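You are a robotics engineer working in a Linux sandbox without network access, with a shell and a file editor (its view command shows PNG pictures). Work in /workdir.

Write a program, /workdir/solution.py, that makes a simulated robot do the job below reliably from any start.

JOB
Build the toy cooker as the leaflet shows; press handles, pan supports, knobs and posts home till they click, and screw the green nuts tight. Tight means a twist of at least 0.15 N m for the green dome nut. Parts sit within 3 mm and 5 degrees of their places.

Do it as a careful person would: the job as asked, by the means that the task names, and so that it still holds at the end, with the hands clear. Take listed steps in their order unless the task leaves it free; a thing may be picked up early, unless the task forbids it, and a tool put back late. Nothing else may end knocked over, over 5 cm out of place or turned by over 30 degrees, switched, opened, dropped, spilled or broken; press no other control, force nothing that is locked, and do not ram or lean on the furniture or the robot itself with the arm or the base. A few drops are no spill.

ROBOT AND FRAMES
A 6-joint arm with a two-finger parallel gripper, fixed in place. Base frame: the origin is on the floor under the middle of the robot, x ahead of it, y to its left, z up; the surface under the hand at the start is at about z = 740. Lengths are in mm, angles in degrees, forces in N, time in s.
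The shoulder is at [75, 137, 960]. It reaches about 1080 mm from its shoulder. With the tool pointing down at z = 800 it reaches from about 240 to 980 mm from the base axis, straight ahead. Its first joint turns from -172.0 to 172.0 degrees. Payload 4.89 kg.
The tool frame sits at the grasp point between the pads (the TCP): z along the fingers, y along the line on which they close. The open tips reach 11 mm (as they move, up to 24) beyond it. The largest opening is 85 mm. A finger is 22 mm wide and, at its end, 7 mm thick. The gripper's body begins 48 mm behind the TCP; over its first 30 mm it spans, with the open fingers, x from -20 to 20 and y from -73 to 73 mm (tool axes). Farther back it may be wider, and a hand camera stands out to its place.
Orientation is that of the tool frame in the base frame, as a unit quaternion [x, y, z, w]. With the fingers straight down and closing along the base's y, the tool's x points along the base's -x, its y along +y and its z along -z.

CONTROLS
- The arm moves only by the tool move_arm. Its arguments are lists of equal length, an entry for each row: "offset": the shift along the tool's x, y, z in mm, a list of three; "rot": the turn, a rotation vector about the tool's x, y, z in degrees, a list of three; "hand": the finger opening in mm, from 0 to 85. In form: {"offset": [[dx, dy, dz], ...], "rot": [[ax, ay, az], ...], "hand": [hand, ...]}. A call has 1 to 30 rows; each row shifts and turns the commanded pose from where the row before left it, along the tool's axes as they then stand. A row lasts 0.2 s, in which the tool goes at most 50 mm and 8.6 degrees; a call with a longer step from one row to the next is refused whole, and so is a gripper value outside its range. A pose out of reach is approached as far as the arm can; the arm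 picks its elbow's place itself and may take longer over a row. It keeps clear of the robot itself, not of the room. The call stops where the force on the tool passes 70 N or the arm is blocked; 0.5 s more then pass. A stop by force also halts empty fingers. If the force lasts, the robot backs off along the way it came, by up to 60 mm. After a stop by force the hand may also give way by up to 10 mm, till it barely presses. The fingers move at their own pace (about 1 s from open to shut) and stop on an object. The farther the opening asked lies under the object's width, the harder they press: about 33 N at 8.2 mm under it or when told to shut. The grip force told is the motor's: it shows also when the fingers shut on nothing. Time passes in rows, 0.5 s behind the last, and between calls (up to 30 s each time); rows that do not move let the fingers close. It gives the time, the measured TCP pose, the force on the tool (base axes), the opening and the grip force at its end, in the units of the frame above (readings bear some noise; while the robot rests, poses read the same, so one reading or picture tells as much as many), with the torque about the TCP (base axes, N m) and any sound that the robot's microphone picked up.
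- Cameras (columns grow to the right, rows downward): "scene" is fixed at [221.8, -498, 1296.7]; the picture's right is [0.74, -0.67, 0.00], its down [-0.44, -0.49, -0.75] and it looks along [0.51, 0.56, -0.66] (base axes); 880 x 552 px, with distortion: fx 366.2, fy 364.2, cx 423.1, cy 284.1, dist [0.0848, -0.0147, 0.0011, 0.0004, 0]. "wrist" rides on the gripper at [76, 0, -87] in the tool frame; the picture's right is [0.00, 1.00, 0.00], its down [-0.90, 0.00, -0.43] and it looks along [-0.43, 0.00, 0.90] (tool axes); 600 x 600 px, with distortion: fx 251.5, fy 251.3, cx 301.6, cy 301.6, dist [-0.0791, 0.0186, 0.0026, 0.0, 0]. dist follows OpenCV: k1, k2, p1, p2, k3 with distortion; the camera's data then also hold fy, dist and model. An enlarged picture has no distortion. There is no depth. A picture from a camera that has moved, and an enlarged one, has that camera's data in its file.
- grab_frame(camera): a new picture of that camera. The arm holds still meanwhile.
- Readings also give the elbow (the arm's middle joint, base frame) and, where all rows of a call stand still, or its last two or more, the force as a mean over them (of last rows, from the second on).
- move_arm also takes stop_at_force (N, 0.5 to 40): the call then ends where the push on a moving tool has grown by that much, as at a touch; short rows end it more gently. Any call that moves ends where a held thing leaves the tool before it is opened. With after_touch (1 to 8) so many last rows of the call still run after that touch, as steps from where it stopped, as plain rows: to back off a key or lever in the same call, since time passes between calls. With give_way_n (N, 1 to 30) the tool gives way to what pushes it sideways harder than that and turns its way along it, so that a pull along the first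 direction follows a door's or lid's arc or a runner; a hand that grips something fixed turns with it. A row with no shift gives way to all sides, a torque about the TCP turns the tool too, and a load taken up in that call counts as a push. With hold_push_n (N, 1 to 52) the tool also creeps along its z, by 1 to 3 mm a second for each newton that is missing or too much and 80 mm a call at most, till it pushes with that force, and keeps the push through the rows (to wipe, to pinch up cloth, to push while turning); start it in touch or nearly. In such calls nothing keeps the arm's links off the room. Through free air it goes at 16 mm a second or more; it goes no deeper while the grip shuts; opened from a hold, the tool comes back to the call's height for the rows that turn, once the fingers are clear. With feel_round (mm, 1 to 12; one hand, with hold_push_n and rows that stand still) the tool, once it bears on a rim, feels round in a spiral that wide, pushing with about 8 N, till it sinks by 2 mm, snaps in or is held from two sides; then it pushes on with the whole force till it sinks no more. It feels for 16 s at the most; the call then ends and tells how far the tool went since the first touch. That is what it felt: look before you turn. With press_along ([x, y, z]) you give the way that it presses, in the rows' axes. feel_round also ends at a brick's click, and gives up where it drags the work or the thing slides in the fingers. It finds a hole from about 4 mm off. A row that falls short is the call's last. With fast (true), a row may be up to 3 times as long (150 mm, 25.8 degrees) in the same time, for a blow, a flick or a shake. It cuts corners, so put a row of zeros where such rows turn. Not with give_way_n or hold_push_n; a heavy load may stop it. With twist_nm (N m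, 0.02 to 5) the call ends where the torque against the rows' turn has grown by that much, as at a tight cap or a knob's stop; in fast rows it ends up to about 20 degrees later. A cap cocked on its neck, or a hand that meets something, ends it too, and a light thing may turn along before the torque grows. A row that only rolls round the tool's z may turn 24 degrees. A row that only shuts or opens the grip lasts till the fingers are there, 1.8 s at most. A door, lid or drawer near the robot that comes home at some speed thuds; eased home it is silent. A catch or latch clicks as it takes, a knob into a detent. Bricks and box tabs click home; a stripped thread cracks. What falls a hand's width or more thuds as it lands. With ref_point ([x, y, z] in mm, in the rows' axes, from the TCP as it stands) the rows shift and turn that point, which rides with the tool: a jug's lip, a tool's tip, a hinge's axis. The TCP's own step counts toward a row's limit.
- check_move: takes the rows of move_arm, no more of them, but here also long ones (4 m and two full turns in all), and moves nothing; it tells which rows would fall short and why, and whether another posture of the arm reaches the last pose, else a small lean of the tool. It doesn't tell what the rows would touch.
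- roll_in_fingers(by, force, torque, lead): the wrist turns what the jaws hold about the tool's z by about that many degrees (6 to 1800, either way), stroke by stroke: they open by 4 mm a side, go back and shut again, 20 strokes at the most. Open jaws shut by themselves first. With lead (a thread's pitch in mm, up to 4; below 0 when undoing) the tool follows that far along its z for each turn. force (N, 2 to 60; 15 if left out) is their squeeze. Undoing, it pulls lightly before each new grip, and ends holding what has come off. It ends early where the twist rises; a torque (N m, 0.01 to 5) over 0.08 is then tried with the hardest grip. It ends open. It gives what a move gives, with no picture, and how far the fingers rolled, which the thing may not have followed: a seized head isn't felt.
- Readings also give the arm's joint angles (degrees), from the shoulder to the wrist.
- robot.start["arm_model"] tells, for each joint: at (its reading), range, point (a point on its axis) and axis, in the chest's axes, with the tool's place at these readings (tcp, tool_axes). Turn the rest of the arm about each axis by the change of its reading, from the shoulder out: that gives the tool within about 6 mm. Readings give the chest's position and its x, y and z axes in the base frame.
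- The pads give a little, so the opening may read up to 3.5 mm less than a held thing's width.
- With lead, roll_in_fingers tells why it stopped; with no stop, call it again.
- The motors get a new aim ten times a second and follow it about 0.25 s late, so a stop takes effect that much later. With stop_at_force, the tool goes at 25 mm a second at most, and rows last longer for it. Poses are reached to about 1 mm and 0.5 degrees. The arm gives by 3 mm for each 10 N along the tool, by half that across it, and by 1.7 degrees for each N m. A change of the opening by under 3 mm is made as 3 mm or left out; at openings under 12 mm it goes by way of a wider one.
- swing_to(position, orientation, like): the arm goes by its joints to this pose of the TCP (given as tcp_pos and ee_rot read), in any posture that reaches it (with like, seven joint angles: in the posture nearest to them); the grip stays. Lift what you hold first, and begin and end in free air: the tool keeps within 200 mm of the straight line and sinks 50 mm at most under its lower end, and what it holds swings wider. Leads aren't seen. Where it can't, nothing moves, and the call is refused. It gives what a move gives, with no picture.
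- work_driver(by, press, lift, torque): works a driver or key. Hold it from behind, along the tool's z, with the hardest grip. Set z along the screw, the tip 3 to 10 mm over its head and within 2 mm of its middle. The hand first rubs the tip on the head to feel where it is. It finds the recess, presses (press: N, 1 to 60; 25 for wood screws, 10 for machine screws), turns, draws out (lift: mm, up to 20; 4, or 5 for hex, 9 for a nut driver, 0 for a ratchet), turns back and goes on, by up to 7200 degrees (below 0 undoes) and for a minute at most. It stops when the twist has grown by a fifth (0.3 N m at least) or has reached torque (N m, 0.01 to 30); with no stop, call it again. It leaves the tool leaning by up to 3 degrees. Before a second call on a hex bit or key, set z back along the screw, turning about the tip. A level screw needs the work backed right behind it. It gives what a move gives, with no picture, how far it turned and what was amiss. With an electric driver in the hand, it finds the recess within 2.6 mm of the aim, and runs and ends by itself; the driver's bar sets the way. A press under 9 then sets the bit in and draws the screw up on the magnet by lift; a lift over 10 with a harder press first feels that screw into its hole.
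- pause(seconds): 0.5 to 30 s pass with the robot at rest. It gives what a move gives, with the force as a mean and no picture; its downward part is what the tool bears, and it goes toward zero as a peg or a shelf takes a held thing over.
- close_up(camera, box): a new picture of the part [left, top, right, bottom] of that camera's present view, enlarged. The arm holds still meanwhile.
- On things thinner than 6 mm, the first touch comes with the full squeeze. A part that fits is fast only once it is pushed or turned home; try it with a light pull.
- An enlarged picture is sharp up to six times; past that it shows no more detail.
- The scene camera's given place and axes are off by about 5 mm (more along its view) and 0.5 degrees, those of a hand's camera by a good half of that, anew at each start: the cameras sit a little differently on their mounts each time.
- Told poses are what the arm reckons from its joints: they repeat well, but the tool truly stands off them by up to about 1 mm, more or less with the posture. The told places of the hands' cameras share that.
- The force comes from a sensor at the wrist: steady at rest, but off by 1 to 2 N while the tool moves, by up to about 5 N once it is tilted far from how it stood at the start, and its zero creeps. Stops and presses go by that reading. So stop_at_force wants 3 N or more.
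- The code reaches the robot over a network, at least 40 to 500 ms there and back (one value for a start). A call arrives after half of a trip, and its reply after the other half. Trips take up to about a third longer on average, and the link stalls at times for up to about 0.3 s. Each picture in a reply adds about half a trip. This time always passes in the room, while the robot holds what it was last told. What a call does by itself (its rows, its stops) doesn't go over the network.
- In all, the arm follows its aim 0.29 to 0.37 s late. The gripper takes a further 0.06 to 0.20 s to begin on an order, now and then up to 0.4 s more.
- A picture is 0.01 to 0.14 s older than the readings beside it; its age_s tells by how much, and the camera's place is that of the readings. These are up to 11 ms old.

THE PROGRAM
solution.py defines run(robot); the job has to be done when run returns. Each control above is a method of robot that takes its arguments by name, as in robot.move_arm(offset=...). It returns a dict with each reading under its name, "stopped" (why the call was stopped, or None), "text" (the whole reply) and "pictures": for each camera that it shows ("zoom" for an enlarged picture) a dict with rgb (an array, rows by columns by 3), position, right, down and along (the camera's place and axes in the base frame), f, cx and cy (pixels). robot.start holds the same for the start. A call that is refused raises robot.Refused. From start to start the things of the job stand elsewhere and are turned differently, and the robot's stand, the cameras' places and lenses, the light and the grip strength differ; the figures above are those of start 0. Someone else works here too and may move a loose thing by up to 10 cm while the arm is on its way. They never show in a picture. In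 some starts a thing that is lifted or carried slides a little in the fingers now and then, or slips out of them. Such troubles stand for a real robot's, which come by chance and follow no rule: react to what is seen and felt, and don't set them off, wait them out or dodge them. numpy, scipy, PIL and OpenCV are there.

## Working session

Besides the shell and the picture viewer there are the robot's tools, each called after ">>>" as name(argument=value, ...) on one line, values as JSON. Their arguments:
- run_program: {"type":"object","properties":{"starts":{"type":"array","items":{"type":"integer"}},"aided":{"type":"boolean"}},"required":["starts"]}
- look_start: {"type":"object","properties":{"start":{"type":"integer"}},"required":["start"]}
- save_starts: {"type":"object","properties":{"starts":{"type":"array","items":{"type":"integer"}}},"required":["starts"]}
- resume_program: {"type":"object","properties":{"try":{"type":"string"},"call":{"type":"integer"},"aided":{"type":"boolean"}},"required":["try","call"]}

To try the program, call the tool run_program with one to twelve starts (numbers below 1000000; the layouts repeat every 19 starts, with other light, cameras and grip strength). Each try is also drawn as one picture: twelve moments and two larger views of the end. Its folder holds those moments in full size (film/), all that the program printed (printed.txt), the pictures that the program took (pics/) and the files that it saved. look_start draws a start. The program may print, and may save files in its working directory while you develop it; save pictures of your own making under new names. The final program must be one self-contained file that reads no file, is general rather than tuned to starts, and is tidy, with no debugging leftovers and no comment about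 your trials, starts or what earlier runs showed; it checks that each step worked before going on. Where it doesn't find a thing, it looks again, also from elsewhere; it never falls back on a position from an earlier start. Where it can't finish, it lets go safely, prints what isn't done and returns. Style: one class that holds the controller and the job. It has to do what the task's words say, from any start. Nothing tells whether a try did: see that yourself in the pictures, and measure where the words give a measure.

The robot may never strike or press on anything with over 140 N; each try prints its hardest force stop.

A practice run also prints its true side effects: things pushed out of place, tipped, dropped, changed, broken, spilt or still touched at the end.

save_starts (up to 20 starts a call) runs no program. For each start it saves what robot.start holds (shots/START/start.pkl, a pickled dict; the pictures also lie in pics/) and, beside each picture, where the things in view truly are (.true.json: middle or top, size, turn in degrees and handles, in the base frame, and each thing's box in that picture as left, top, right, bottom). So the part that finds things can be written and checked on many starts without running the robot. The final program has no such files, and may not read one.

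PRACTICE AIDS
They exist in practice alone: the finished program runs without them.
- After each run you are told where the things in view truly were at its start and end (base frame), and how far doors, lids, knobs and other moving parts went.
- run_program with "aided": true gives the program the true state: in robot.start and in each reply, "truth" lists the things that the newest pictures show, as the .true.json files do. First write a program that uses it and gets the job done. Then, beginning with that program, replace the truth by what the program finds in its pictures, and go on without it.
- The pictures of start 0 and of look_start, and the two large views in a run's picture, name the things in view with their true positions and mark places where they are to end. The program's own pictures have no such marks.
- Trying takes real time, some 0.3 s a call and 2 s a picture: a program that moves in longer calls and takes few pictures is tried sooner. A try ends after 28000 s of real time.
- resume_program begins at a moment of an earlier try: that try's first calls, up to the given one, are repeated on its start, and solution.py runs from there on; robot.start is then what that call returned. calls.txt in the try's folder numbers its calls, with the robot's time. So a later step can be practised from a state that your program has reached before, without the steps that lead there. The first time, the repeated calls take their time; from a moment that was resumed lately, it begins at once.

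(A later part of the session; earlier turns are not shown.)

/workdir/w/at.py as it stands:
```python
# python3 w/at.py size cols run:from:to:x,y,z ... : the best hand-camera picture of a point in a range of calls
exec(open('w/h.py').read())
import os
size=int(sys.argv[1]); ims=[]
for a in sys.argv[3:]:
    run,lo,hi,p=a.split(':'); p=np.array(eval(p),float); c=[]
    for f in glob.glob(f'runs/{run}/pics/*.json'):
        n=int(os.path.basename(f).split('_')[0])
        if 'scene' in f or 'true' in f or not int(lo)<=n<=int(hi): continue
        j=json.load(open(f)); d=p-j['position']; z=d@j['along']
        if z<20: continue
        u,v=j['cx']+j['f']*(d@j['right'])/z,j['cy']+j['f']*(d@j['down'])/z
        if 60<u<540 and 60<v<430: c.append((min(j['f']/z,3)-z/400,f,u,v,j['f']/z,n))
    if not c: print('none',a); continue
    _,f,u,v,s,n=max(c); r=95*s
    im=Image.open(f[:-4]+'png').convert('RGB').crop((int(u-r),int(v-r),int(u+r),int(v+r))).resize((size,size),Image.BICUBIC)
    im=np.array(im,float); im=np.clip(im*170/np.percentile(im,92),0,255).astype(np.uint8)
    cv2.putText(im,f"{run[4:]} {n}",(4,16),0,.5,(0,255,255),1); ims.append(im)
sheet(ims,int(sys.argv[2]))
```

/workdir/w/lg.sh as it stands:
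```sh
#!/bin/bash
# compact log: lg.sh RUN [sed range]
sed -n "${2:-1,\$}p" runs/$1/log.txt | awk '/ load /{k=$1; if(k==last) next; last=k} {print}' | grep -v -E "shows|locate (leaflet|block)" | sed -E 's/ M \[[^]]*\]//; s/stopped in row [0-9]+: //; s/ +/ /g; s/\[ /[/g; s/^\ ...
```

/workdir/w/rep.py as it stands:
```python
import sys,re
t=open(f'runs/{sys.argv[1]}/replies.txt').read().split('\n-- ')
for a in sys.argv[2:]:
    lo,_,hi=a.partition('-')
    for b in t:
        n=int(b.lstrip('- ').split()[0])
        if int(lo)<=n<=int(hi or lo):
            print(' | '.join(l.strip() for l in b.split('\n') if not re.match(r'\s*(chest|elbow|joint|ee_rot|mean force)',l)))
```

View /workdir/w/a.png

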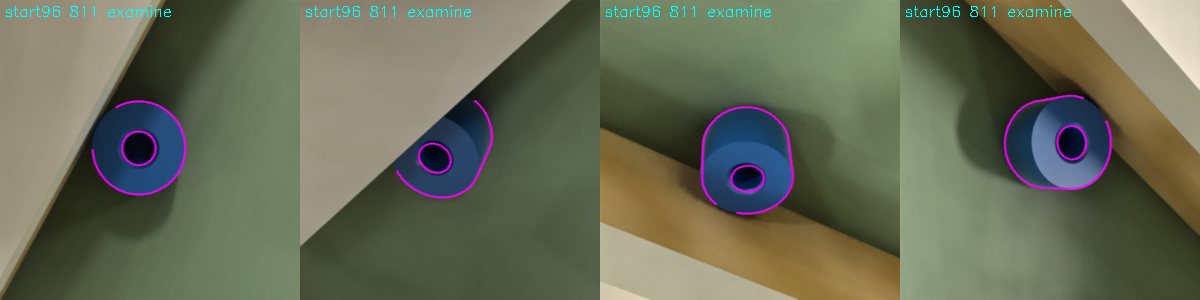

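```bash
cd /workdir && W=130 w/lg.sh 028_start96 '/^\[870 /,/===== 4/' | grep -v " examine \| seek \| shows " | head -50
```

```text
870 grip blue handle lean 12 skew 0 off [0.14 0. 0.42] width 23.6 force 24.5 [1.0, -0.4, -0.6]
874 load blue handle [0.4 0. -1. -0. -1.9 -0. ] 1.0 220 220
876 laid 0.72 the force on the tool changed by as much as was asked; the commanded pose now lies on the row's line, as far along a
880 look blue handle [-0.32 -1.01 0. 0. -0. -0.18] share 0.80 182 230
882 stopped short [-1.11 0.36 29.63 -0.1 -0.2 0.19]
883 SETBACK the blue handle is in the fingers' way
897 locate body [0.82, 0.26] [([661.2, 31.2], 60.5, 0.56, 379), ([661.2, 31.2], 60.5, 0.56, 382), ([661.3, 31.3], -119.5, 0.32, -6
955 found blue handle [776.04 225.06 758.66] rest 2 tilt 1.2 z 0.4 share 0.92 None False
958 look blue handle [0.05 -0.29 0. 0. 0. -0.36] share 0.79 177 229
960 stopped short [-2.21 0.72 38.56 -0.02 0.09 0.01]
961 SETBACK the blue handle is in the fingers' way
975 locate body [0.82, 0.26] [([661.5, 31.0], 60.6, 0.61, 444), ([661.5, 31.0], 60.6, 0.61, 452), ([661.5, 31.1], -119.5, 0.28, -6
1032 found blue handle [776.17 225. 758.66] rest 2 tilt 1.3 z 0.5 share 0.93 None False
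1035 look blue handle [-0.18 0.08 0. 0. -0. -0.12] share 0.77 174 230
1037 stopped short [-0.31 -0.29 39.93 0.39 0.22 0.32]
1038 SETBACK the blue handle is in the fingers' way
1052 locate body [0.83, 0.26] [([661.8, 31.2], 60.5, 0.61, 459), ([661.7, 31.2], 60.5, 0.61, 464), ([661.8, 31.3], -119.5, 0.34, -
1109 found blue handle [776.24 225.03 758.66] rest 2 tilt 1.0 z 0.7 share 0.93 None False
1112 look blue handle [-0.09 0.13 0. 0. 0. 0.17] share 0.72 152 230
1114 stopped short [-0.17 -0.83 40.7 0.19 0.12 0.05]
1115 SETBACK the blue handle is in the fingers' way
1117 NOT DONE
1117 ===== 4 ring
```

```bash
cd /workdir && sed -n '75,280p' src/20_shapes.py
```

```text
def hand_shape(opening):
    """Fingers, links and palm, which the hand camera sees, then the housings behind them."""
    tip, half = finger_tip(opening), opening / 2
    pad = np.r_[box(-11, 11, half, half + 7, tip, tip),
                box(-11, 11, half, half + 13, tip - 20, tip - 38)]
    links = np.r_[box(-14, 14, half + 4, half + 22, tip - 38, tip - 38),
                  box(-20, 20, half + 2, half + 32, tip - 54, tip - 62),
                  box(-20, 20, 10, 45 + 0.65 * half, -75, -75)]
    return solids("dark", pad, pad * [1, -1, 1], links, links * [1, -1, 1],
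                  box(-20, 20, -40, 40, -48, -78), lathe([(40, -78), (40, -200)], sides=12),
                  box(-62, 62, -20, 20, -85, -135),
                  carry(pose(76, 0, -87, pitch=-25.5), box(-18, 18, -20, 20, -32, 0)))


def grip(width, floor, yaw, lean=0.0, at=0.0, ahead=0.0, cost=0.0, skew=0.0, turn=0.0, tilt=0.0):
    """A way to hold a thing that lies on a level face. The tool leans about the line on which the
    fingers close, with the pads' lowest corner at the height floor, at a place along the thing's
    x and so far ahead of it. If the fingers come askew (approach), they swing the thing into line
    (pose) as they close. turn is how far the thing is turned over before it is laid down. A thing
    that is round about its x also lets the tool tilt about that."""
    side = np.sign(lean)
    T = (pose(z=width / 2, roll=tilt)
         @ pose(ahead + side * 11 * (1 - abs(lean) / 45), 0, floor - width / 2, pitch=180 + lean)
         @ pose(11 * side, 0, -finger_tip(width - 2)))
    span = (width + 22 * abs(np.sin(np.radians(skew)))) / np.cos(np.radians(skew))
    return SimpleNamespace(pose=pose(at, yaw=yaw) @ T, approach=pose(at, yaw=yaw + skew) @ T,
                           width=width, ajar=min(max(span + 14, 24), 85), lean=lean, skew=skew,
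                           turn=turn * side, cost=cost)


LEANS = (0, -12, 12, -21, 21, -28, 28, -34, 34, -42, 42)
ANY_YAW = range(0, 360, 15)


def grips(width, floor, yaws=(0, 180), leans=LEANS, at=0.0, ahead=0.0, cost=0.0, skews=(0,), tilts=(0,)):
    return [grip(width, floor, yaw, lean, at, ahead, cost + abs(lean) / 2 + abs(skew) / 3, skew, tilt=tilt)
            for lean, yaw, skew, tilt in itertools.product(leans, yaws, skews, tilts)]


def tipping(width, reach, yaws=(0,), floor=2.0):
    """Grips for turning a thing over by a right angle. The fingers point, up to reach, toward the
    side that is to go down, and lean the other way when it is down."""
    found = []
    for side, lean, cost in ((1, 45, 0), (1, 52, 1), (-1, 45, 1), (-1, 36, 2), (1, 58, 3)):
        ahead = 22 * np.cos(np.radians(lean)) - reach - 11 * (1 - lean / 45)
        found += [grip(width, floor, yaw + 90 * (side + 1), side * lean, 0, side * ahead, cost, turn=90)
                  for yaw in yaws]
    return found


def toppling(width, floor, yaws, turn):
    """Grips for turning a thing so far past its edge that it sinks onto its other face."""
    return [grip(width, floor, yaw, lean, turn=turn) for lean in (-48, 61) for yaw in yaws]


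def cramped(holds):
    """The same grips for tight places: less open, off the thing's middle and higher up."""
    found = []
    for hold, ahead, up in itertools.product(holds, (0, -6, 6), (0, 6)):
        level = np.cross(hold.pose[:3, 1], UP)
        T = shifted(hold.pose, ahead * level + up * UP)
        if not hold.skew:
            found.append(SimpleNamespace(**dict(vars(hold), pose=T, approach=T, ajar=hold.width + 8,
                                                cost=hold.cost / 3 + abs(ahead) / 2 + up / 2)))
    return found


def lying(T, holds=(), tips=(), spares=()):
    """A way in which a thing rests, with the grips for it. If it has to be turned over before it
    can go to its seat, tips are the grips for that. Spares only serve to get it into the open."""
    return SimpleNamespace(pose=T, holds=holds, tips=tips, spares=spares)


def round_rests(radius, height, flat=True):
    """Upright, on its side and, if it has a flat top, upside down."""
    width = 2 * radius
    rests = [lying(np.eye(4), grips(width, 3, ANY_YAW)),
             lying(pose(z=radius, pitch=-90), grips(width, radius - 8, at=-6, skews=(0, -15, 15)),
                   tipping(width, -2, floor=max(radius - 15, 2)),
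                   grips(height, radius - 9, (90, 270), at=-height / 2))]
    if flat:
        rests.append(lying(pose(z=height, roll=180), rests[0].holds,
                           tipping(width, radius - 2, ANY_YAW)))
    return rests


def kind(shape, paint, turn, rests=(lying(np.eye(4)),), entry=0.0, clicks=False, count=1, flip=0.0):
    """turn: the smallest turn that leaves it looking the same (0 if round); entry: how far over
    its seat it first meets it; flip: its height, if it is the same upside down."""
    corners = np.concatenate([s.corners for s in shape])
    twins = [pose(yaw=yaw) for yaw in range(0, 360, turn or 2)]
    twins += [T @ pose(z=flip, roll=180) for T in twins if flip]
    return SimpleNamespace(shape=shape, paint=paint, turn=turn, rests=rests, entry=entry,
                           clicks=clicks, count=count, twins=np.array(twins), corners=corners,
                           middle=(corners.min(0) + corners.max(0)) / 2, span=np.ptp(corners, axis=0).max(),
                           radius=np.linalg.norm(corners, axis=1).max() + 10)


HANDLE = lathe([(11.9, 0), (11.9, 15), (11.1, 17.2), (9, 18)])
DOME = [(12.9, 0)] + [(12.9 * np.cos(a), 12 + 13.5 * np.sin(a)) for a in np.linspace(0, 1.5, 7)]
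SPOUT_GRIPS = (tipping(18.6, -5) + grips(18.6, 2, at=-16, cost=8, skews=(0, -15, 15))
               + grips(20, 2, at=-6, cost=9, skews=(-28, 28, -42, 42))
               + grips(20, 5.5, at=-10, cost=11, skews=(-12, 12, -24, 24, -36, 36), tilts=(-12, 12)))
SUPPORT_GRIPS = (grips(30, 3, range(45, 360, 90), (0,)) + grips(57.6, 2.5, range(0, 360, 90), cost=6)
                 + grips(21.4, 7, range(45, 360, 90), (-34, 34, -40, 40), cost=12))
ARM_GRIPS = [g for yaw in range(0, 360, 90) for ahead in (-27, 27)
             for g in grips(5.6, 3, (yaw,), ahead=ahead, cost=10)]
RAIL_GRIPS = (grips(34, 2, ahead=-20)
              + [g for x in (-115, -70, 70, 115) for g in grips(34, 2, at=x, cost=abs(x) / 10)])
KINDS = {
    "body": kind(body_shape(), "white", 360, [lying(pose(z=60))]),
    "leaflet": kind(solids("white", carry(pose(pitch=-64), box(0, 297, -210, 210, 0, 0)), mark=1),
                    "white", 360),
    "block": kind(solids("wood", slab(270, 90, 0, 20))
                  + solids("hole", slab(13.8, 13.8, 20, 20, 90, -25), mark=1), "wood", 360),
    "rail": kind(solids("blue", slab(300, 34, 0, 10)) + through(3.6, 10, -132) + through(3.6, 10, 132),
                 "blue", 180, [lying(np.eye(4), RAIL_GRIPS), lying(pose(0, 5, 17, roll=90))], entry=18, flip=10),
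    "ring": kind(solids("red", lathe([(28, 0), (28, 9.2), (27.2, 10)])) + through(7.6, 10),
                 "red", 0, round_rests(28, 10, False), entry=18.5, count=2, flip=10),
    "sink": kind(solids("steel", np.r_[rounded(84.6, 57.8, 8.5, 32), rounded(84.6, 57.8, 8.5, 30),
                                       rounded(74.5, 52, 8, 0)])
                 + solids("steel", rounded(84.6, 57.8, 8.5, 32), mark=1) + bore(7.2, 5, 1)
                 + solids("steel", rounded(78, 53, 8, 0.5), mark=-1), "steel", 180,
                 [lying(np.eye(4), grips(57.8, 22, skews=(0, -15, 15))),
                  lying(pose(z=32, roll=180), grips(57.8, 2), toppling(57.8, 2, (0, 180), 119))], entry=18),
    "support": kind(solids("dark", lathe([(10.7, 0), (10.7, 11.5)]), slab(57.6, 5.6, 1, 12.8),
                           slab(5.6, 57.6, 1, 12.8)) + bore(4.3, 0, -1), "dark", 90,
                    [lying(np.eye(4), SUPPORT_GRIPS, spares=ARM_GRIPS),
                     lying(pose(z=13.4, roll=180), SUPPORT_GRIPS,
                           toppling(57.6, 2, range(0, 360, 90), 112), ARM_GRIPS)],
                    entry=8.5, clicks=True, count=2),
    "spout": kind(spout_shape(), "steel", 360,
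                  [lying(pose(z=10.9, pitch=-3, roll=5.5 * side) @ pose(roll=90 * (side - 1))
                         @ pose(pitch=-90), SPOUT_GRIPS) for side in (1, -1)], entry=15),
    "knob": kind(solids("yellow", lathe([(15, 0), (15, 15.5), (12.7, 18)])) + bore(4.3, 0, -1),
                 "yellow", 0, round_rests(14.8, 18), entry=10, clicks=True, count=2),
    "red handle": kind(solids("red", HANDLE) + bore(4.3, 0, -1), "red", 0, round_rests(12, 18),
                       entry=10, clicks=True),
    "blue handle": kind(solids("blue", HANDLE) + bore(4.3, 0, -1), "blue", 0, round_rests(12, 18),
                        entry=10, clicks=True),
    "nut": kind(solids("green", lathe(DOME)) + bore(3.3, 0, -1), "green", 0, round_rests(13, 25.5, False),
                entry=8, count=2),
    "post": kind(solids("wood", slab(22, 6.6, 0, 90, y=-6.6), slab(22, 6.6, 0, 90, y=6.6),
                        slab(12, 8, 0, 90), slab(16, 12, -15, 0))
                 + solids("stud", lathe([(3, 90), (3, 108), (2, 109)])), "wood", 180,
                 [lying(np.eye(4), grips(20, 56))]
                 + [lying(pose(z=21 - width / 2, pitch=-90) @ pose(yaw=yaw),
                          tipping(width, -40) + grips(width, 3, at=-45, cost=8, skews=(0, -15, 15)))
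                    for width, yaw in ((20, 0), (22, 90))], entry=15, clicks=True, count=2),
    "panel": kind(solids("wood", slab(250, 5, 0, 88)), "wood", 180,
                  [lying(np.eye(4), grips(5, 60, ahead=-20)), lying(pose(0, 44, 2.5, roll=90))],
                  entry=90, flip=88),
}

# The leaflet's steps: each part and its seat, from the middle of the body's top (x to the
# cooker's right, y to its back).
STEPS = (("sink", pose(-85, -35, -18)), ("spout", pose(-85, 25)),
         ("red handle", pose(-128, 25)), ("blue handle", pose(-42, 25)),
         ("ring", pose(33, 12)), ("ring", pose(108, 12)),
         ("support", pose(33, 12, 10)), ("support", pose(108, 12, 10)),
         ("knob", pose(33, -62)), ("knob", pose(108, -62)),
         ("post", pose(-132, 78)), ("post", pose(132, 78)),
         ("panel", pose(0, 78)), ("rail", pose(0, 78, 90)),
         ("nut", pose(-132, 78, 100)), ("nut", pose(132, 78, 100)))
FIXTURES = ("body", "leaflet", "block")
LOOSE = ("rail", "ring", "sink", "support", "spout", "knob", "red handle", "blue handle", "nut")
RACKED = (("post", pose(-90, -25, 20, yaw=90)), ("post", pose(0, -25, 20, yaw=90)),
          ("panel", pose(0, 25, 4)))
NUDGES = ((0, 0), (-1.3, 0), (1.3, 0), (0, -1.1), (0, 1.1), (-2.6, 0), (2.6, 0), (-3.9, 0), (3.9, 0))

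# What a thing fills beyond the shape by which it is seen.
BULK = {
    "body": solids("white", slab(300, 190, -60, -18), box(-150, 150, -95, -63, -60, 0),
                   box(-150, 150, -7, 95, -60, 0), box(-150, -126.4, -95, 95, -60, 0),
                   box(-43.6, 150, -95, 95, -60, 0)) + PEGS,
    "leaflet": solids("white", np.r_[KINDS["leaflet"].corners, box(150, 150, -210, 210, 0, 0)]),
    "sink": solids("steel", slab(74, 52, 0, 5), *[slab(5, 58, 0, 32, x=x) for x in (-39.5, 39.5)],
                   *[slab(84, 4, 0, 32, y=y) for y in (-27, 27)]),
}


def bulk(name):
    return BULK.get(name) or [s for s in KINDS[name].shape if not s.mark]


# Colours are taken against the table's, as log red/green, log blue/green and log brightness.
# For each paint: which pixels bear it, and the changes of colour on entering it at an edge.
# Steel that lies on the white body shows only as a busy patch.
PAINTS = {
    "table": (lambda r, b, v: (abs(r) < 0.09) & (b < 0.09) & (b > -0.16), [(0, 0, 0)]),
    "white": (lambda r, b, v: (r + b > 0.17) & (abs(r - b) < 0.2) & (v > -0.15), [(0.8, 0.8, 1.2)]),
    "steel": (lambda r, b, v: (r + b > 0.14) & (abs(r - b) < 0.25) & (v > -0.6),
              [(3, 3, 0), (-1, 2, 0)]),
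    "stud": (lambda r, b, v: (r + b > 0.14) & (abs(r - b) < 0.25), [(3, 3, 0), (-1, 2, 0)]),
    "dark": (lambda r, b, v: (r + b > 0.12) & (abs(r - b) < 0.3) & (v < -0.3),
             [(0.7, 0.7, -1.2), (-1.2, 0, -0.2)]),
    "busy": (lambda r, b, v: ndimage.morphological_gradient(v, len(v) // 100 + 1) > 0.16, [(0, 0, 0)]),
    "hole": (lambda r, b, v: v < -1.5, [(0, 0, -2.5)]),
    "any": (lambda r, b, v: np.isfinite(v), [(0, 0, -1)]),
    "wood": (lambda r, b, v: (r > 0.16) & (r < 0.55) & (b < -0.05) & (b > -0.6), [(2, -1.5, 0)]),
    "red": (lambda r, b, v: r > 0.6, [(1.2, 0, 0)]),
    "blue": (lambda r, b, v: (b > 0.3) & (r < -0.15), [(-0.9, 1.1, 0)]),
    "yellow": (lambda r, b, v: (b < -0.6) & (r > 0.08), [(0.4, -0.9, 0)]),
    "green": (lambda r, b, v: (r < -0.2) & (b < -0.17), [(-1.3, -1.3, 0)]),
}
CHANGES = np.array([(changes[0], changes[-1]) for _, changes in PAINTS.values()])
```

```bash
cd /workdir && python3 w/at.py 330 3 028_start96:900:1100:776,225,750 028_start96:1100:1400:776,225,750 028_start96:700:900:776,225,750; python3 w/rep.py 028_start96 882-882 | cut -c1-300
```

```text
882 move_arm {'offset': [0.0, 0.0, 55.0], 'rot': 4, 'hand': 38.0, 'stop_at_force': 8} | time: 2598.4 | tcp_pos: [787.7, 257.5, 789.0] | wrist_force: [2.2, -2.2, 0.7] | wrist_torque: [0.0, 0.35, -0.27] | grip_width: 37.6 | gripper_force: 0.1 | stopped in row 2: the force on the tool changed by as muc
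```

View /workdir/w/a.png

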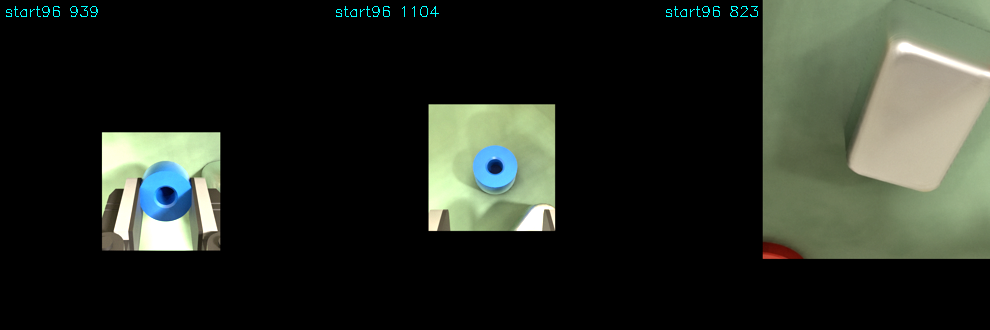

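```bash
cd /workdir && for r in 016 018 019 020 021 029; do for d in runs/${r}_start*; do grep -h "slipped" $d/printed.txt | sed "s|^|$(basename $d) |"; done; done | awk '{print $1, $5, $6}' | tr '\n' ';' ; echo; ls -d runs/0{16,18,19,20,21,29}_start* | wc -l; W=140 w/lg.sh 029_start106 '/===== 12/,/===== 13/' | grep -v " shows " | head -30
```

```text
018_start24 rail: the;018_start25 ring: the;018_start26 ring: the;018_start26 support: the;018_start29 ring: the;019_start51 support: the;019_start51 knob: the;020_start62 post: the;020_start63 spout: the;020_start71 ring: the;021_start76 ring: the;021_start76 ring: the;021_start76 knob: the;021_start87 blue handle:;021_start92 rail: the;029_start105 knob: the;029_start106 sink: the;029_start106 panel: the;029_start107 ring: the;029_start111 knob: the;029_start111 knob: the;
62
374 ===== 12 panel
377 look panel [-0.51 0.28 0. 0. 0. -0.08] share 0.97 134 136
381 grip panel lean 0 skew 0 off [-0.44 0. 0.01] width 4.8 force 32.5 [-0.7, 0.1, 1.0]
383 SETBACK the panel slipped out of the fingers
397 locate body [0.56, 0.21] [([714.8, -18.3], -89.7, 0.49, 681), ([713.9, -18.2], 90.7, 0.55, -1096), ([714.8, -18.2], -89.7, 0.52, 740)]
397 seek panel [(0.4, [685.0, -208.0, 904.0]), (0.3, [793.0, -18.0, 800.0]), (0.3, [664.0, -222.0, 744.0])]
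406 examine panel 17 [(0.13, -187, -0.72), (0.15, -188, 0.72), (0.14, -189, 0.57), (0.11, -190, 0.62)]
414 examine panel 11 [(0.01, -84, 1.0), (0.01, -84, -1.0), (0.01, -84, 1.0), (0.01, -84, -1.0)]
425 examine panel 88 [(0.63, 481, 1.0), (0.63, 481, 1.0), (0.64, 481, 1.0), (0.64, 481, -1.0)]
425 found panel [664.89 -221.62 744.01] rest 0 tilt 2.5 z 3.8 share 0.58 block False
428 look panel [0.38 0.12 0.01 0. -0. 0.01] share 0.95 210 226
433 grip panel lean 0 skew 0 off [-0.74 0. 0.07] width 4.8 force 32.4 [-1.3, 0.3, 0.5]
437 load panel [0.1 0.1 -0.2 0. 0.1 0.2] 0.88 118 148
438 body [-0.89 -0.4 0.28 0. 0. 0.02] share 0.80
443 gauged off [-0.58 -23.88 -1.54 -0.19 0.14 -0.14] F [-0.7, 0.1, 2.8] w 4.8 clicks 8 
445 load panel [-0.5 0. 0. 0. -0. 0.1] 0.93 119 137
453 above off [0.19 -0.06 93.55 -0.08 -0.4 0.21] F [-0.5, -0.2, -0.8] w 4.8 clicks 8 
454 down off [0.09 -0.16 84.45 -0.08 -0.4 0.21] F [-0.3, 0.0, 0.2] w 4.8 clicks 8 
455 load panel [-0. 0.1 0. 0. 0. 0. ] 0.73 79 137
456 further off [-0.15 0.65 -0.04 -0.16 -0.16 0.29] F [-0.7, 0.0, 0.8] w 4.8 clicks 8 the force o
456 pressed off [-0.15 0.65 -0.04 -0.16 -0.16 0.29] F [-0.7, 0.0, 0.8] w 4.8 clicks 8 the force o
467 sits panel [0.37 -0.18 0.7 ] share 0.58 -17 727
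467 ===== 13 rail
```

```bash
cd /workdir && cat src/10_head.py && sed -n '1,74p' src/20_shapes.py && cat src/30_arm.py
```

```text
"""Builds the toy cooker from its parts, as the leaflet shows.

Lengths are in mm and angles in degrees. A pose is a 4 x 4 matrix. A shape is a list of convex
solids, each given by its corners; the same shapes serve to find things in the hand camera's
pictures and to keep the hand clear of them.
"""
import contextlib
import itertools
from types import SimpleNamespace

import cv2
import numpy as np
from scipy import ndimage
from scipy.optimize import least_squares
from scipy.spatial.transform import Rotation


def pose(x=0.0, y=0.0, z=0.0, yaw=0.0, pitch=0.0, roll=0.0):
    T = np.eye(4)
    T[:3, :3] = Rotation.from_euler("ZYX", [yaw, pitch, roll], degrees=True).as_matrix()
    T[:3, 3] = x, y, z
    return T


def twist(v):
    """The pose for a shift and a rotation vector."""
    T = np.eye(4)
    T[:3, :3] = cv2.Rodrigues(np.radians(np.asarray(v[3:], float)))[0]
    T[:3, 3] = v[:3]
    return T


def untwist(T):
    return np.r_[T[:3, 3], Rotation.from_matrix(T[:3, :3]).as_rotvec(degrees=True)]


def inverse(T):
    S = np.eye(4)
    S[:3, :3] = T[:3, :3].T
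    S[:3, 3] = -T[:3, 3] @ T[:3, :3]
    return S


def carry(T, points):
    return np.asarray(points, float) @ T[:3, :3].T + T[:3, 3]


def shifted(T, shift):
    S = T.copy()
    S[:3, 3] += shift
    return S


def yaw_of(T):
    return np.degrees(np.arctan2(T[1, 0], T[0, 0]))


def apart(A, B):
    """Distance and angle between two poses."""
    v = untwist(inverse(A) @ B)
    return np.linalg.norm(v[:3]), np.linalg.norm(v[3:])


UP = np.array([0.0, 0.0, 1.0])
DOWN = pose(pitch=180)
FAR = 90.0
WRIST_RADIUS, FOREARM_RADIUS = 46.0, 63.0


# ---------------------------------------------------------------------------------------- shapes

def box(x0, x1, y0, y1, z0, z1):
    return np.array(list(itertools.product((x0, x1), (y0, y1), (z0, z1))), float)


def slab(length, width, z0, z1, x=0.0, y=0.0):
    return box(x - length / 2, x + length / 2, y - width / 2, y + width / 2, z0, z1)


def lathe(profile, x=0.0, y=0.0, sides=36):
    a = np.arange(sides) * 2 * np.pi / sides
    return np.concatenate([np.c_[x + r * np.cos(a), y + r * np.sin(a), np.full(sides, z)]
                           for r, z in profile])


def rounded(length, width, radius, z):
    ring = lathe([(radius, z)], sides=32) @ pose(yaw=5.6)[:3, :3]
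    return ring + np.sign(ring) * [length / 2 - radius, width / 2 - radius, 0]


def tube(path, radius):
    ball = lathe([(radius * np.cos(a), radius * np.sin(a)) for a in np.linspace(-1.4, 1.4, 9)],
                 sides=16)
    return [np.r_[ball + a, ball + b] for a, b in zip(path, path[1:])]


def solids(paint, *corner_sets, mark=0):
    """A mark is a flat patch, such as a dot or the mouth of a hole, that faces up (1) or down (-1)."""
    return [SimpleNamespace(corners=c, paint=paint, mark=mark) for c in corner_sets]


def bore(radius, z, mark):
    return solids("hole", lathe([(radius, z)]), mark=mark)


def through(radius, height, x=0.0):
    return (solids("any", lathe([(radius, height)], x), mark=1)
            + solids("any", lathe([(radius, 0)], x), mark=-1))


def spout_shape():
    quarter = np.linspace(0, np.pi / 2, 4)
    path = np.array([(0, 0, 29)]
                    + [(0, -13 * (1 - np.cos(a)), 40 + 13 * np.sin(a)) for a in quarter]
                    + [(0, -26.3 - 8 * np.sin(a), 45 + 8 * np.cos(a)) for a in quarter])
    return (solids("wood", slab(11.5, 11.5, -15, 0))
            + solids("steel", lathe([(10.3, 0), (10.8, 0.5), (10.8, 3), (9.3, 8)]),
                     lathe([(9.3, 1), (9.3, 29), (8.3, 30)]),
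                     lathe([(4.9, 36.7), (4.9, 45)], y=-34.3), *tube(path, 5.2)))


PEGS = solids("wood", *[lathe([(4, 0), (4, 8.6), (2.7, 10)], x, y, 16)
                        for x, y in ((-128, 25), (-42, 25), (33, -62), (108, -62))],
              *[lathe(profile, x, 12, 20) for x in (33, 108)
                for profile in ([(7, 0), (7, 8), (5.5, 9.5)], [(4, 9), (4, 17.2), (2.7, 18.5)])])


def body_shape():
    dots = [lathe([(0.87 + 0.28 * i, 0)], x + 19.8 * np.cos(a), -62 + 19.8 * np.sin(a), sides=12)
            for x in (33, 108) for i, a in enumerate(np.radians(222 - 44 * np.arange(7)))]
    holes = [slab(82.8, 55.9, 0, 0, -85, -35), slab(12.6, 12.6, 0, 0, -85, 25),
             slab(16.6, 12.6, 0, 0, -132, 78), slab(16.6, 12.6, 0, 0, 132, 78)]
    return (solids("white", slab(300, 190, -18, 0), mark=1) + solids("hole", *holes, mark=1)
            + solids("red", *dots, mark=1) + PEGS)


def finger_tip(opening):
    """How far the finger tips reach beyond the TCP."""
    return 11.0 + 0.935 * (np.sqrt(57.15 ** 2 - (opening / 2 - 4.9) ** 2) - 43.04)




class Setback(Exception):
    """A step did not work as meant; it may work when tried again."""


class CookerBuilder:
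    """The controller and the job."""

    def __init__(self, robot):
        self.robot = robot
        self.now = robot.start
        self.aim = self.tool()
        self.opening = 85.0
        self.held = None
        self.clicks = 0
        self.things = []
        self.lost = None
        self.blocked = []
        self.tours = 0
        self.surveyed = False
        self.unsure = False
        self.table = None
        self.table_z = 740.0
        self.table_colour = np.zeros(3, np.float32)
        self.lens = robot.start["pictures"]["wrist"]
        self.mounts = [inverse(self.aim) @ self.told_camera(self.lens)]
        self.mount = self.mounts[0]
        self.mount_error = np.eye(4)
        self.clouds = {}
        self.read_arm_model(robot.start["arm_model"])

    # ------------------------------------------------------------------------------- kinematics

    def read_arm_model(self, model):
        point, axis = np.array(model["point"]), np.array(model["axis"])
        side = axis[1]
        flat = point - np.outer(point @ side, side)
        self.shoulder = np.array(self.now["chest position"]) + point[0]
        self.side_offset = (point[5] - point[0]) @ side
        self.upper_arm, self.forearm = (np.linalg.norm(flat[b] - flat[a]) for a, b in ((1, 3), (3, 4)))
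        self.wrist_length = abs((point[6] - point[4]) @ axis[5])
        self.hand_length = (np.array(model["tcp"]) - point[5]) @ axis[6]
        self.joint_range = np.array(model["range"])[[0, 1, 3, 4, 5, 6]] + [4, -4]
        self.joint_range[2, 0] = 12
        self.joint_range[4] = 25, 155

    def joints_for(self, T, slack=0.0):
        """The six joint angles for a tool pose, or None if it is out of reach."""
        x, z = T[:3, 0], T[:3, 2]
        w = T[:3, 3] - self.hand_length * z - self.shoulder
        if np.hypot(w[0], w[1]) < self.side_offset + 60:
            return None
        base = np.arctan2(w[1], w[0]) - np.arcsin(self.side_offset / np.hypot(w[0], w[1]))
        out = np.array([np.cos(base), np.sin(base), 0])
        side = np.array([-out[1], out[0], 0])
        lean = np.arctan2(z @ out, -z[2])
        back = -np.cos(lean) * out - np.sin(lean) * UP
        c = w + self.wrist_length * back
        r, h, a, b = c @ out, c[2], self.upper_arm, self.forearm
        bend = (r * r + h * h - a * a - b * b) / (2 * a * b)
        if abs(bend) > 1 + slack / 100:
            return None
        bend = np.clip(bend, -1, 1)
        elbow = np.arccos(bend)
        lift = np.arctan2(r, h) - np.arctan2(b * np.sin(elbow), a + b * bend)
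        q = np.degrees([base, lift, elbow, lift + elbow + lean, np.arccos(np.clip(z @ side, -1, 1)),
                        np.arctan2(-T[:3, 1] @ back, x @ back)])
        low, high = self.joint_range.T
        return q if np.all((q >= low - slack) & (q <= high + slack)) else None

    def frames_at(self, q):
        """The poses of the elbow, the first wrist joint and the tool."""
        elbow = pose(*self.shoulder, yaw=q[0], pitch=q[1]) @ pose(z=self.upper_arm, pitch=q[2])
        wrist = elbow @ pose(z=self.forearm, pitch=-q[3])
        tool = (wrist @ pose(self.wrist_length, self.side_offset, roll=90 - q[4]) @ DOWN
                @ pose(z=self.hand_length, yaw=q[5]))
        return elbow, wrist, tool

    # -------------------------------------------------------------------------------- clearance

    FACES = np.r_[lathe([(1, 0)], sides=12), [UP, -UP], lathe([(0.9, 0.436)], sides=4)]

    @staticmethod
    def cloud(shape, spacing=9.0):
        """Points spread over the solids of a shape."""
        points = []
        for solid in shape:
            c = solid.corners
            c = c[np.random.default_rng(0).permutation(len(c))[:24]]
            a, b = np.triu_indices(len(c), 1)
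            t = np.linspace(0, 1, int(np.ptp(c, axis=0).max() / spacing) + 2)[:, None, None]
            p = (c[a] * t + c[b] * (1 - t)).reshape(-1, 3)
            points += [c, p[np.unique(np.floor(p / spacing), axis=0, return_index=True)[1]]]
        return np.concatenate(points)

    def hand_cloud(self, opening):
        key = round(opening)
        if key not in self.clouds:
            hand = hand_shape(key)
            self.clouds[key] = np.r_[self.cloud(hand[:2], 5), self.cloud(hand[2:], 14)]
        return self.clouds[key]

    def part_cloud(self, name):
        if name not in self.clouds:
            self.clouds[name] = self.cloud(KINDS[name].shape)
        return self.clouds[name]

    def others(self, *but):
        return [thing for thing in self.things if not any(thing is other for other in but)]

    def faces(self, name):
        """For each solid of a thing, how far it reaches in each of the directions FACES."""
        if ("faces", name) not in self.clouds:
            self.clouds["faces", name] = np.array([(s.corners @ self.FACES.T).max(0) for s in bulk(name)])
        return self.clouds["faces", name]

    def gap(self, points, thing, close=False):
        """Each point's distance from a thing, up to FAR. In close work, room over its top counts
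        for more, since heights are known best."""
        gaps, faces = np.full(len(points), FAR), self.faces(thing.name)
        heights = carry(inverse(thing.pose), points) @ self.FACES.T
        near = (heights - faces.max(0)).max(1) < FAR
        beyond = heights[near, None] - faces
        if close:
            beyond[..., 12] = self.headroom(beyond[..., 12])
        gaps[near] = np.minimum(beyond.max(2).min(1), FAR)
        return gaps

    @staticmethod
    def headroom(height):
        return np.where(height > 0, 12 * height, height)

    def distance(self, points, ignore=(), close=False):
        """Each point's distance from the nearest thing or wall, up to FAR."""
        nearest = np.full(len(points), FAR)
        if self.table is not None:
            local = carry(inverse(self.table.pose), points)
            nearest = np.minimum(nearest, self.table.half[0] - local[:, 0])
            nearest = np.minimum(nearest, self.table.half[1] + 70 - abs(local[:, 1]))
        low, high = points.min(0), points.max(0)
        for thing in self.others(*ignore):
            away = np.linalg.norm(thing.pose[:3, 3] - np.clip(thing.pose[:3, 3], low, high))
            if away < KINDS[thing.name].radius + FAR:
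                nearest = np.minimum(nearest, self.gap(points, thing, close))
        return nearest

    def clearance(self, T, opening, ignore=(), load=False, close=False):
        """The room round the arm and hand (and its load) at a pose; -inf if out of reach."""
        q = self.joints_for(T)
        if q is None:
            return -np.inf
        hand = carry(T, self.hand_cloud(opening))
        behind = (hand - T[:3, 3]) @ T[:3, 2] < -30
        tips, housings = hand[~behind], hand[behind]
        if load and self.held:
            tips = np.r_[tips, carry(T @ self.held.pose, self.part_cloud(self.held.name))]
        elbow, wrist, _ = self.frames_at(q)
        links = np.r_[carry(T, np.linspace([0, 0, -200], [0, 0, -self.hand_length - 25], 3)),
                      carry(wrist, np.linspace([0, -25, 0], [0, self.side_offset, 0], 5)),
                      carry(wrist, np.linspace([-25, self.side_offset, 0], [70, self.side_offset, 0], 4)),
                      carry(elbow, np.linspace([0, 7, 90], [0, 7, self.forearm], 16))]
        arm = np.minimum(self.distance(links), links[:, 2] - self.table_z)
        arm = np.where(arm < FAR, arm - np.repeat([WRIST_RADIUS, FOREARM_RADIUS], [12, 16]), FAR)
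        return min(self.distance(tips, ignore, close).min(), self.distance(housings, ignore).min(),
                   self.headroom(tips[:, 2].min() - self.table_z),
                   2 * (housings[:, 2].min() - self.table_z), arm.min())

    # ----------------------------------------------------------------------------------- motion

    def tool(self):
        """The tool's pose as last read."""
        T = pose(*self.now["tcp_pos"])
        T[:3, :3] = Rotation.from_quat(self.now["ee_rot"]).as_matrix()
        return T

    def call(self, control, **arguments):
        """Uses a control, listens for clicks and notes when the load is lost."""
        self.now = getattr(self.robot, control)(**arguments)
        self.clicks += "snap" in self.now["text"]
        held = self.held
        if held and ("left the tool" in self.now["text"] or not self.grips(held.hold)):
            self.held, self.aim = None, self.tool()
            self.lost = self.thing(held.name, self.aim @ held.pose)
            raise Setback(f"the {held.name} slipped out of the fingers")
        return self.now

    def grips(self, hold):
        return self.now["grip_width"] > max(hold.width - 7.5, 1.5)

    def send(self, path, still=2, **options):
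        """Goes through the poses of a path, a row each. With options that feel for something, it
        tells whether that stopped it."""
        path = list(path) or [self.aim]
        path += path[-1:] * still
        for first in range(0, len(path), 30):
            batch = path[first:first + 30]
            rows = np.array([untwist(inverse(a) @ b) for a, b in zip([self.aim] + batch, batch)])
            rows = np.round(rows, 5) + 0.0
            self.call("move_arm", offset=rows[:, :3].tolist(), rot=rows[:, 3:].tolist(),
                      hand=[float(self.opening)] * len(rows), **options)
            self.aim = batch[-1]
            if self.now["stopped"] or "hold_push_n" in options:
                self.aim = self.tool()
            if self.now["stopped"] and not options:
                raise Setback("the arm was stopped")
            if self.now["stopped"] or options and "leant on" in self.now["text"]:
                return True
        return False

    @staticmethod
    def line(A, B, step=40.0):
        v = untwist(inverse(A) @ B)
        n = int(max(np.linalg.norm(v[:3]) / step, np.linalg.norm(v[3:]) / 7.5)) + 1
        return [A @ twist(v * (i + 1) / n) for i in range(n)]

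    def move(self, T, step=40.0, **options):
        return self.send(self.line(self.aim, T, step), **options)

    def arc(self, A, B, step):
        """The path on which the joints turn evenly."""
        qa, qb = self.joints_for(A, slack=12), self.joints_for(B, slack=12)
        if qa is None or qb is None:
            raise Setback("a pose is out of reach")
        for n in itertools.count(len(self.line(A, B, step))):
            path = [self.frames_at(qa + (qb - qa) * (i + 1) / n)[2] for i in range(n)]
            gaps = np.array([apart(a, b) for a, b in zip([A] + path, path)])
            if gaps[:, 0].max() <= step + 4 and gaps[:, 1].max() <= 8:
                return path

    def raised(self, T, z, pull=0.0):
        """T at the height z, drawn toward the shoulder by pull or as the reach demands."""
        inward = (self.shoulder - T[:3, 3]) * [1, 1, 0]
        for more in range(0, 240, 15):
            S = shifted(T, (z - T[2, 3]) * UP + (pull + more) * inward / np.linalg.norm(inward))
            if self.joints_for(S) is not None:
                break
        return S

    def route(self, A, B, step):
        """A path from A to B over what is in the way. A load is carried low, so that it would not
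        fall far; the empty hand goes high."""
        def room(T):
            return self.clearance(T, self.opening, load=True)

        ends = min(room(A), room(B))
        far = np.linalg.norm((A - B)[:2, 3]) > 70
        wanted = 24.0 if far else np.clip(ends - 2, 4, 24)
        lowest = self.table_z + (190 if far and not self.held else 42)
        points = self.hand_cloud(self.opening)
        if self.held:
            points = np.r_[points, carry(self.held.pose, self.part_cloud(self.held.name))]
        across, best, best_room = [A] + self.arc(A, B, step), None, -np.inf
        for pull in (0, 50, 120):
            heights = []
            for T in across:
                floor = max(min(A[2, 3], B[2, 3]), lowest - (points @ T[2, :3]).min())
                rooms = {}
                for z in floor + np.arange(0, 320, 12):
                    rooms[z] = room(self.raised(T, z, pull))
                    if rooms[z] >= wanted:
                        break
                heights.append(max(rooms, key=rooms.get))
            heights[0], heights[-1] = max(heights[0], A[2, 3]), max(heights[-1], B[2, 3])
            rows = np.arange(len(across))
            slope = 0.9 * step * np.maximum(abs(rows - rows[:, None]) - (3 if far else 1), 0)
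            stops = [self.raised(T, z, pull) for T, z in zip(across, (heights - slope).max(1))]
            path = [T for a, b in zip([A] + stops, stops + [B]) if max(apart(a, b)) > 0.01
                    for T in self.line(a, b, 48)]
            least = min(map(room, path), default=ends)
            if least > best_room:
                best, best_room = path, least
            if least >= min(ends - 3, wanted - 8):
                break
        if best_room < min(ends - 3, 4):
            raise Setback("no free way for the arm")
        return best

    def descend(self, path):
        """Goes down a path slowly, so as to stop at a touch."""
        if self.send(path, still=3, stop_at_force=10):
            self.move(shifted(self.aim, 15 * UP))
            raise Setback("something is in the way")

    def lower(self, T):
        self.descend(self.line(self.aim, T))

    def travel(self, T):
        """Goes to a pose in free air."""
        if apart(self.aim, self.tool())[0] > 2:
            self.aim = self.tool()
        path = self.route(self.aim, T, 30.0 if self.held else 40.0)
        steps = np.diff([S[:3, 3] for S in [self.aim] + path], axis=0)
        steep = -steps[:, 2] > np.linalg.norm(steps[:, :2], axis=1) + 2
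        level = len(path) - np.argmin(np.r_[steep[::-1], False])
        if level:
            self.send(path[:level], still=3 * (level == len(path)))
        if level < len(path):
            self.descend(path[level:])

    def trim(self, T, within=0.5, lever=30.0):
        """Corrects the aim till the tool, and what lies a lever's length from it, reads as being
        where the pose T has it."""
        for _ in range(7):
            miss = untwist(shifted(self.tool(), -T[:3, 3]) @ inverse(shifted(T, -T[:3, 3])))
            swing = lever * np.radians(abs(miss[5]))
            if np.linalg.norm(miss[:3] * [1, 1, 0.3]) + swing / 2 < within and max(abs(miss[3:])) < within:
                break
            error = untwist(inverse(self.tool()) @ T)
            self.move(self.aim @ twist(error * (1.0 if np.linalg.norm(error[:3]) > 1.5 else 0.6)))

    def set_fingers(self, opening):
        self.opening = float(np.clip(opening, 0, 85))
        self.send([], still=3)
        for _ in range(4):
            before = self.now["grip_width"]
            if abs(before - self.opening) < 1.5:
                break
            self.send([], still=1)
            if abs(self.now["grip_width"] - before) < 0.3:
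                break
```

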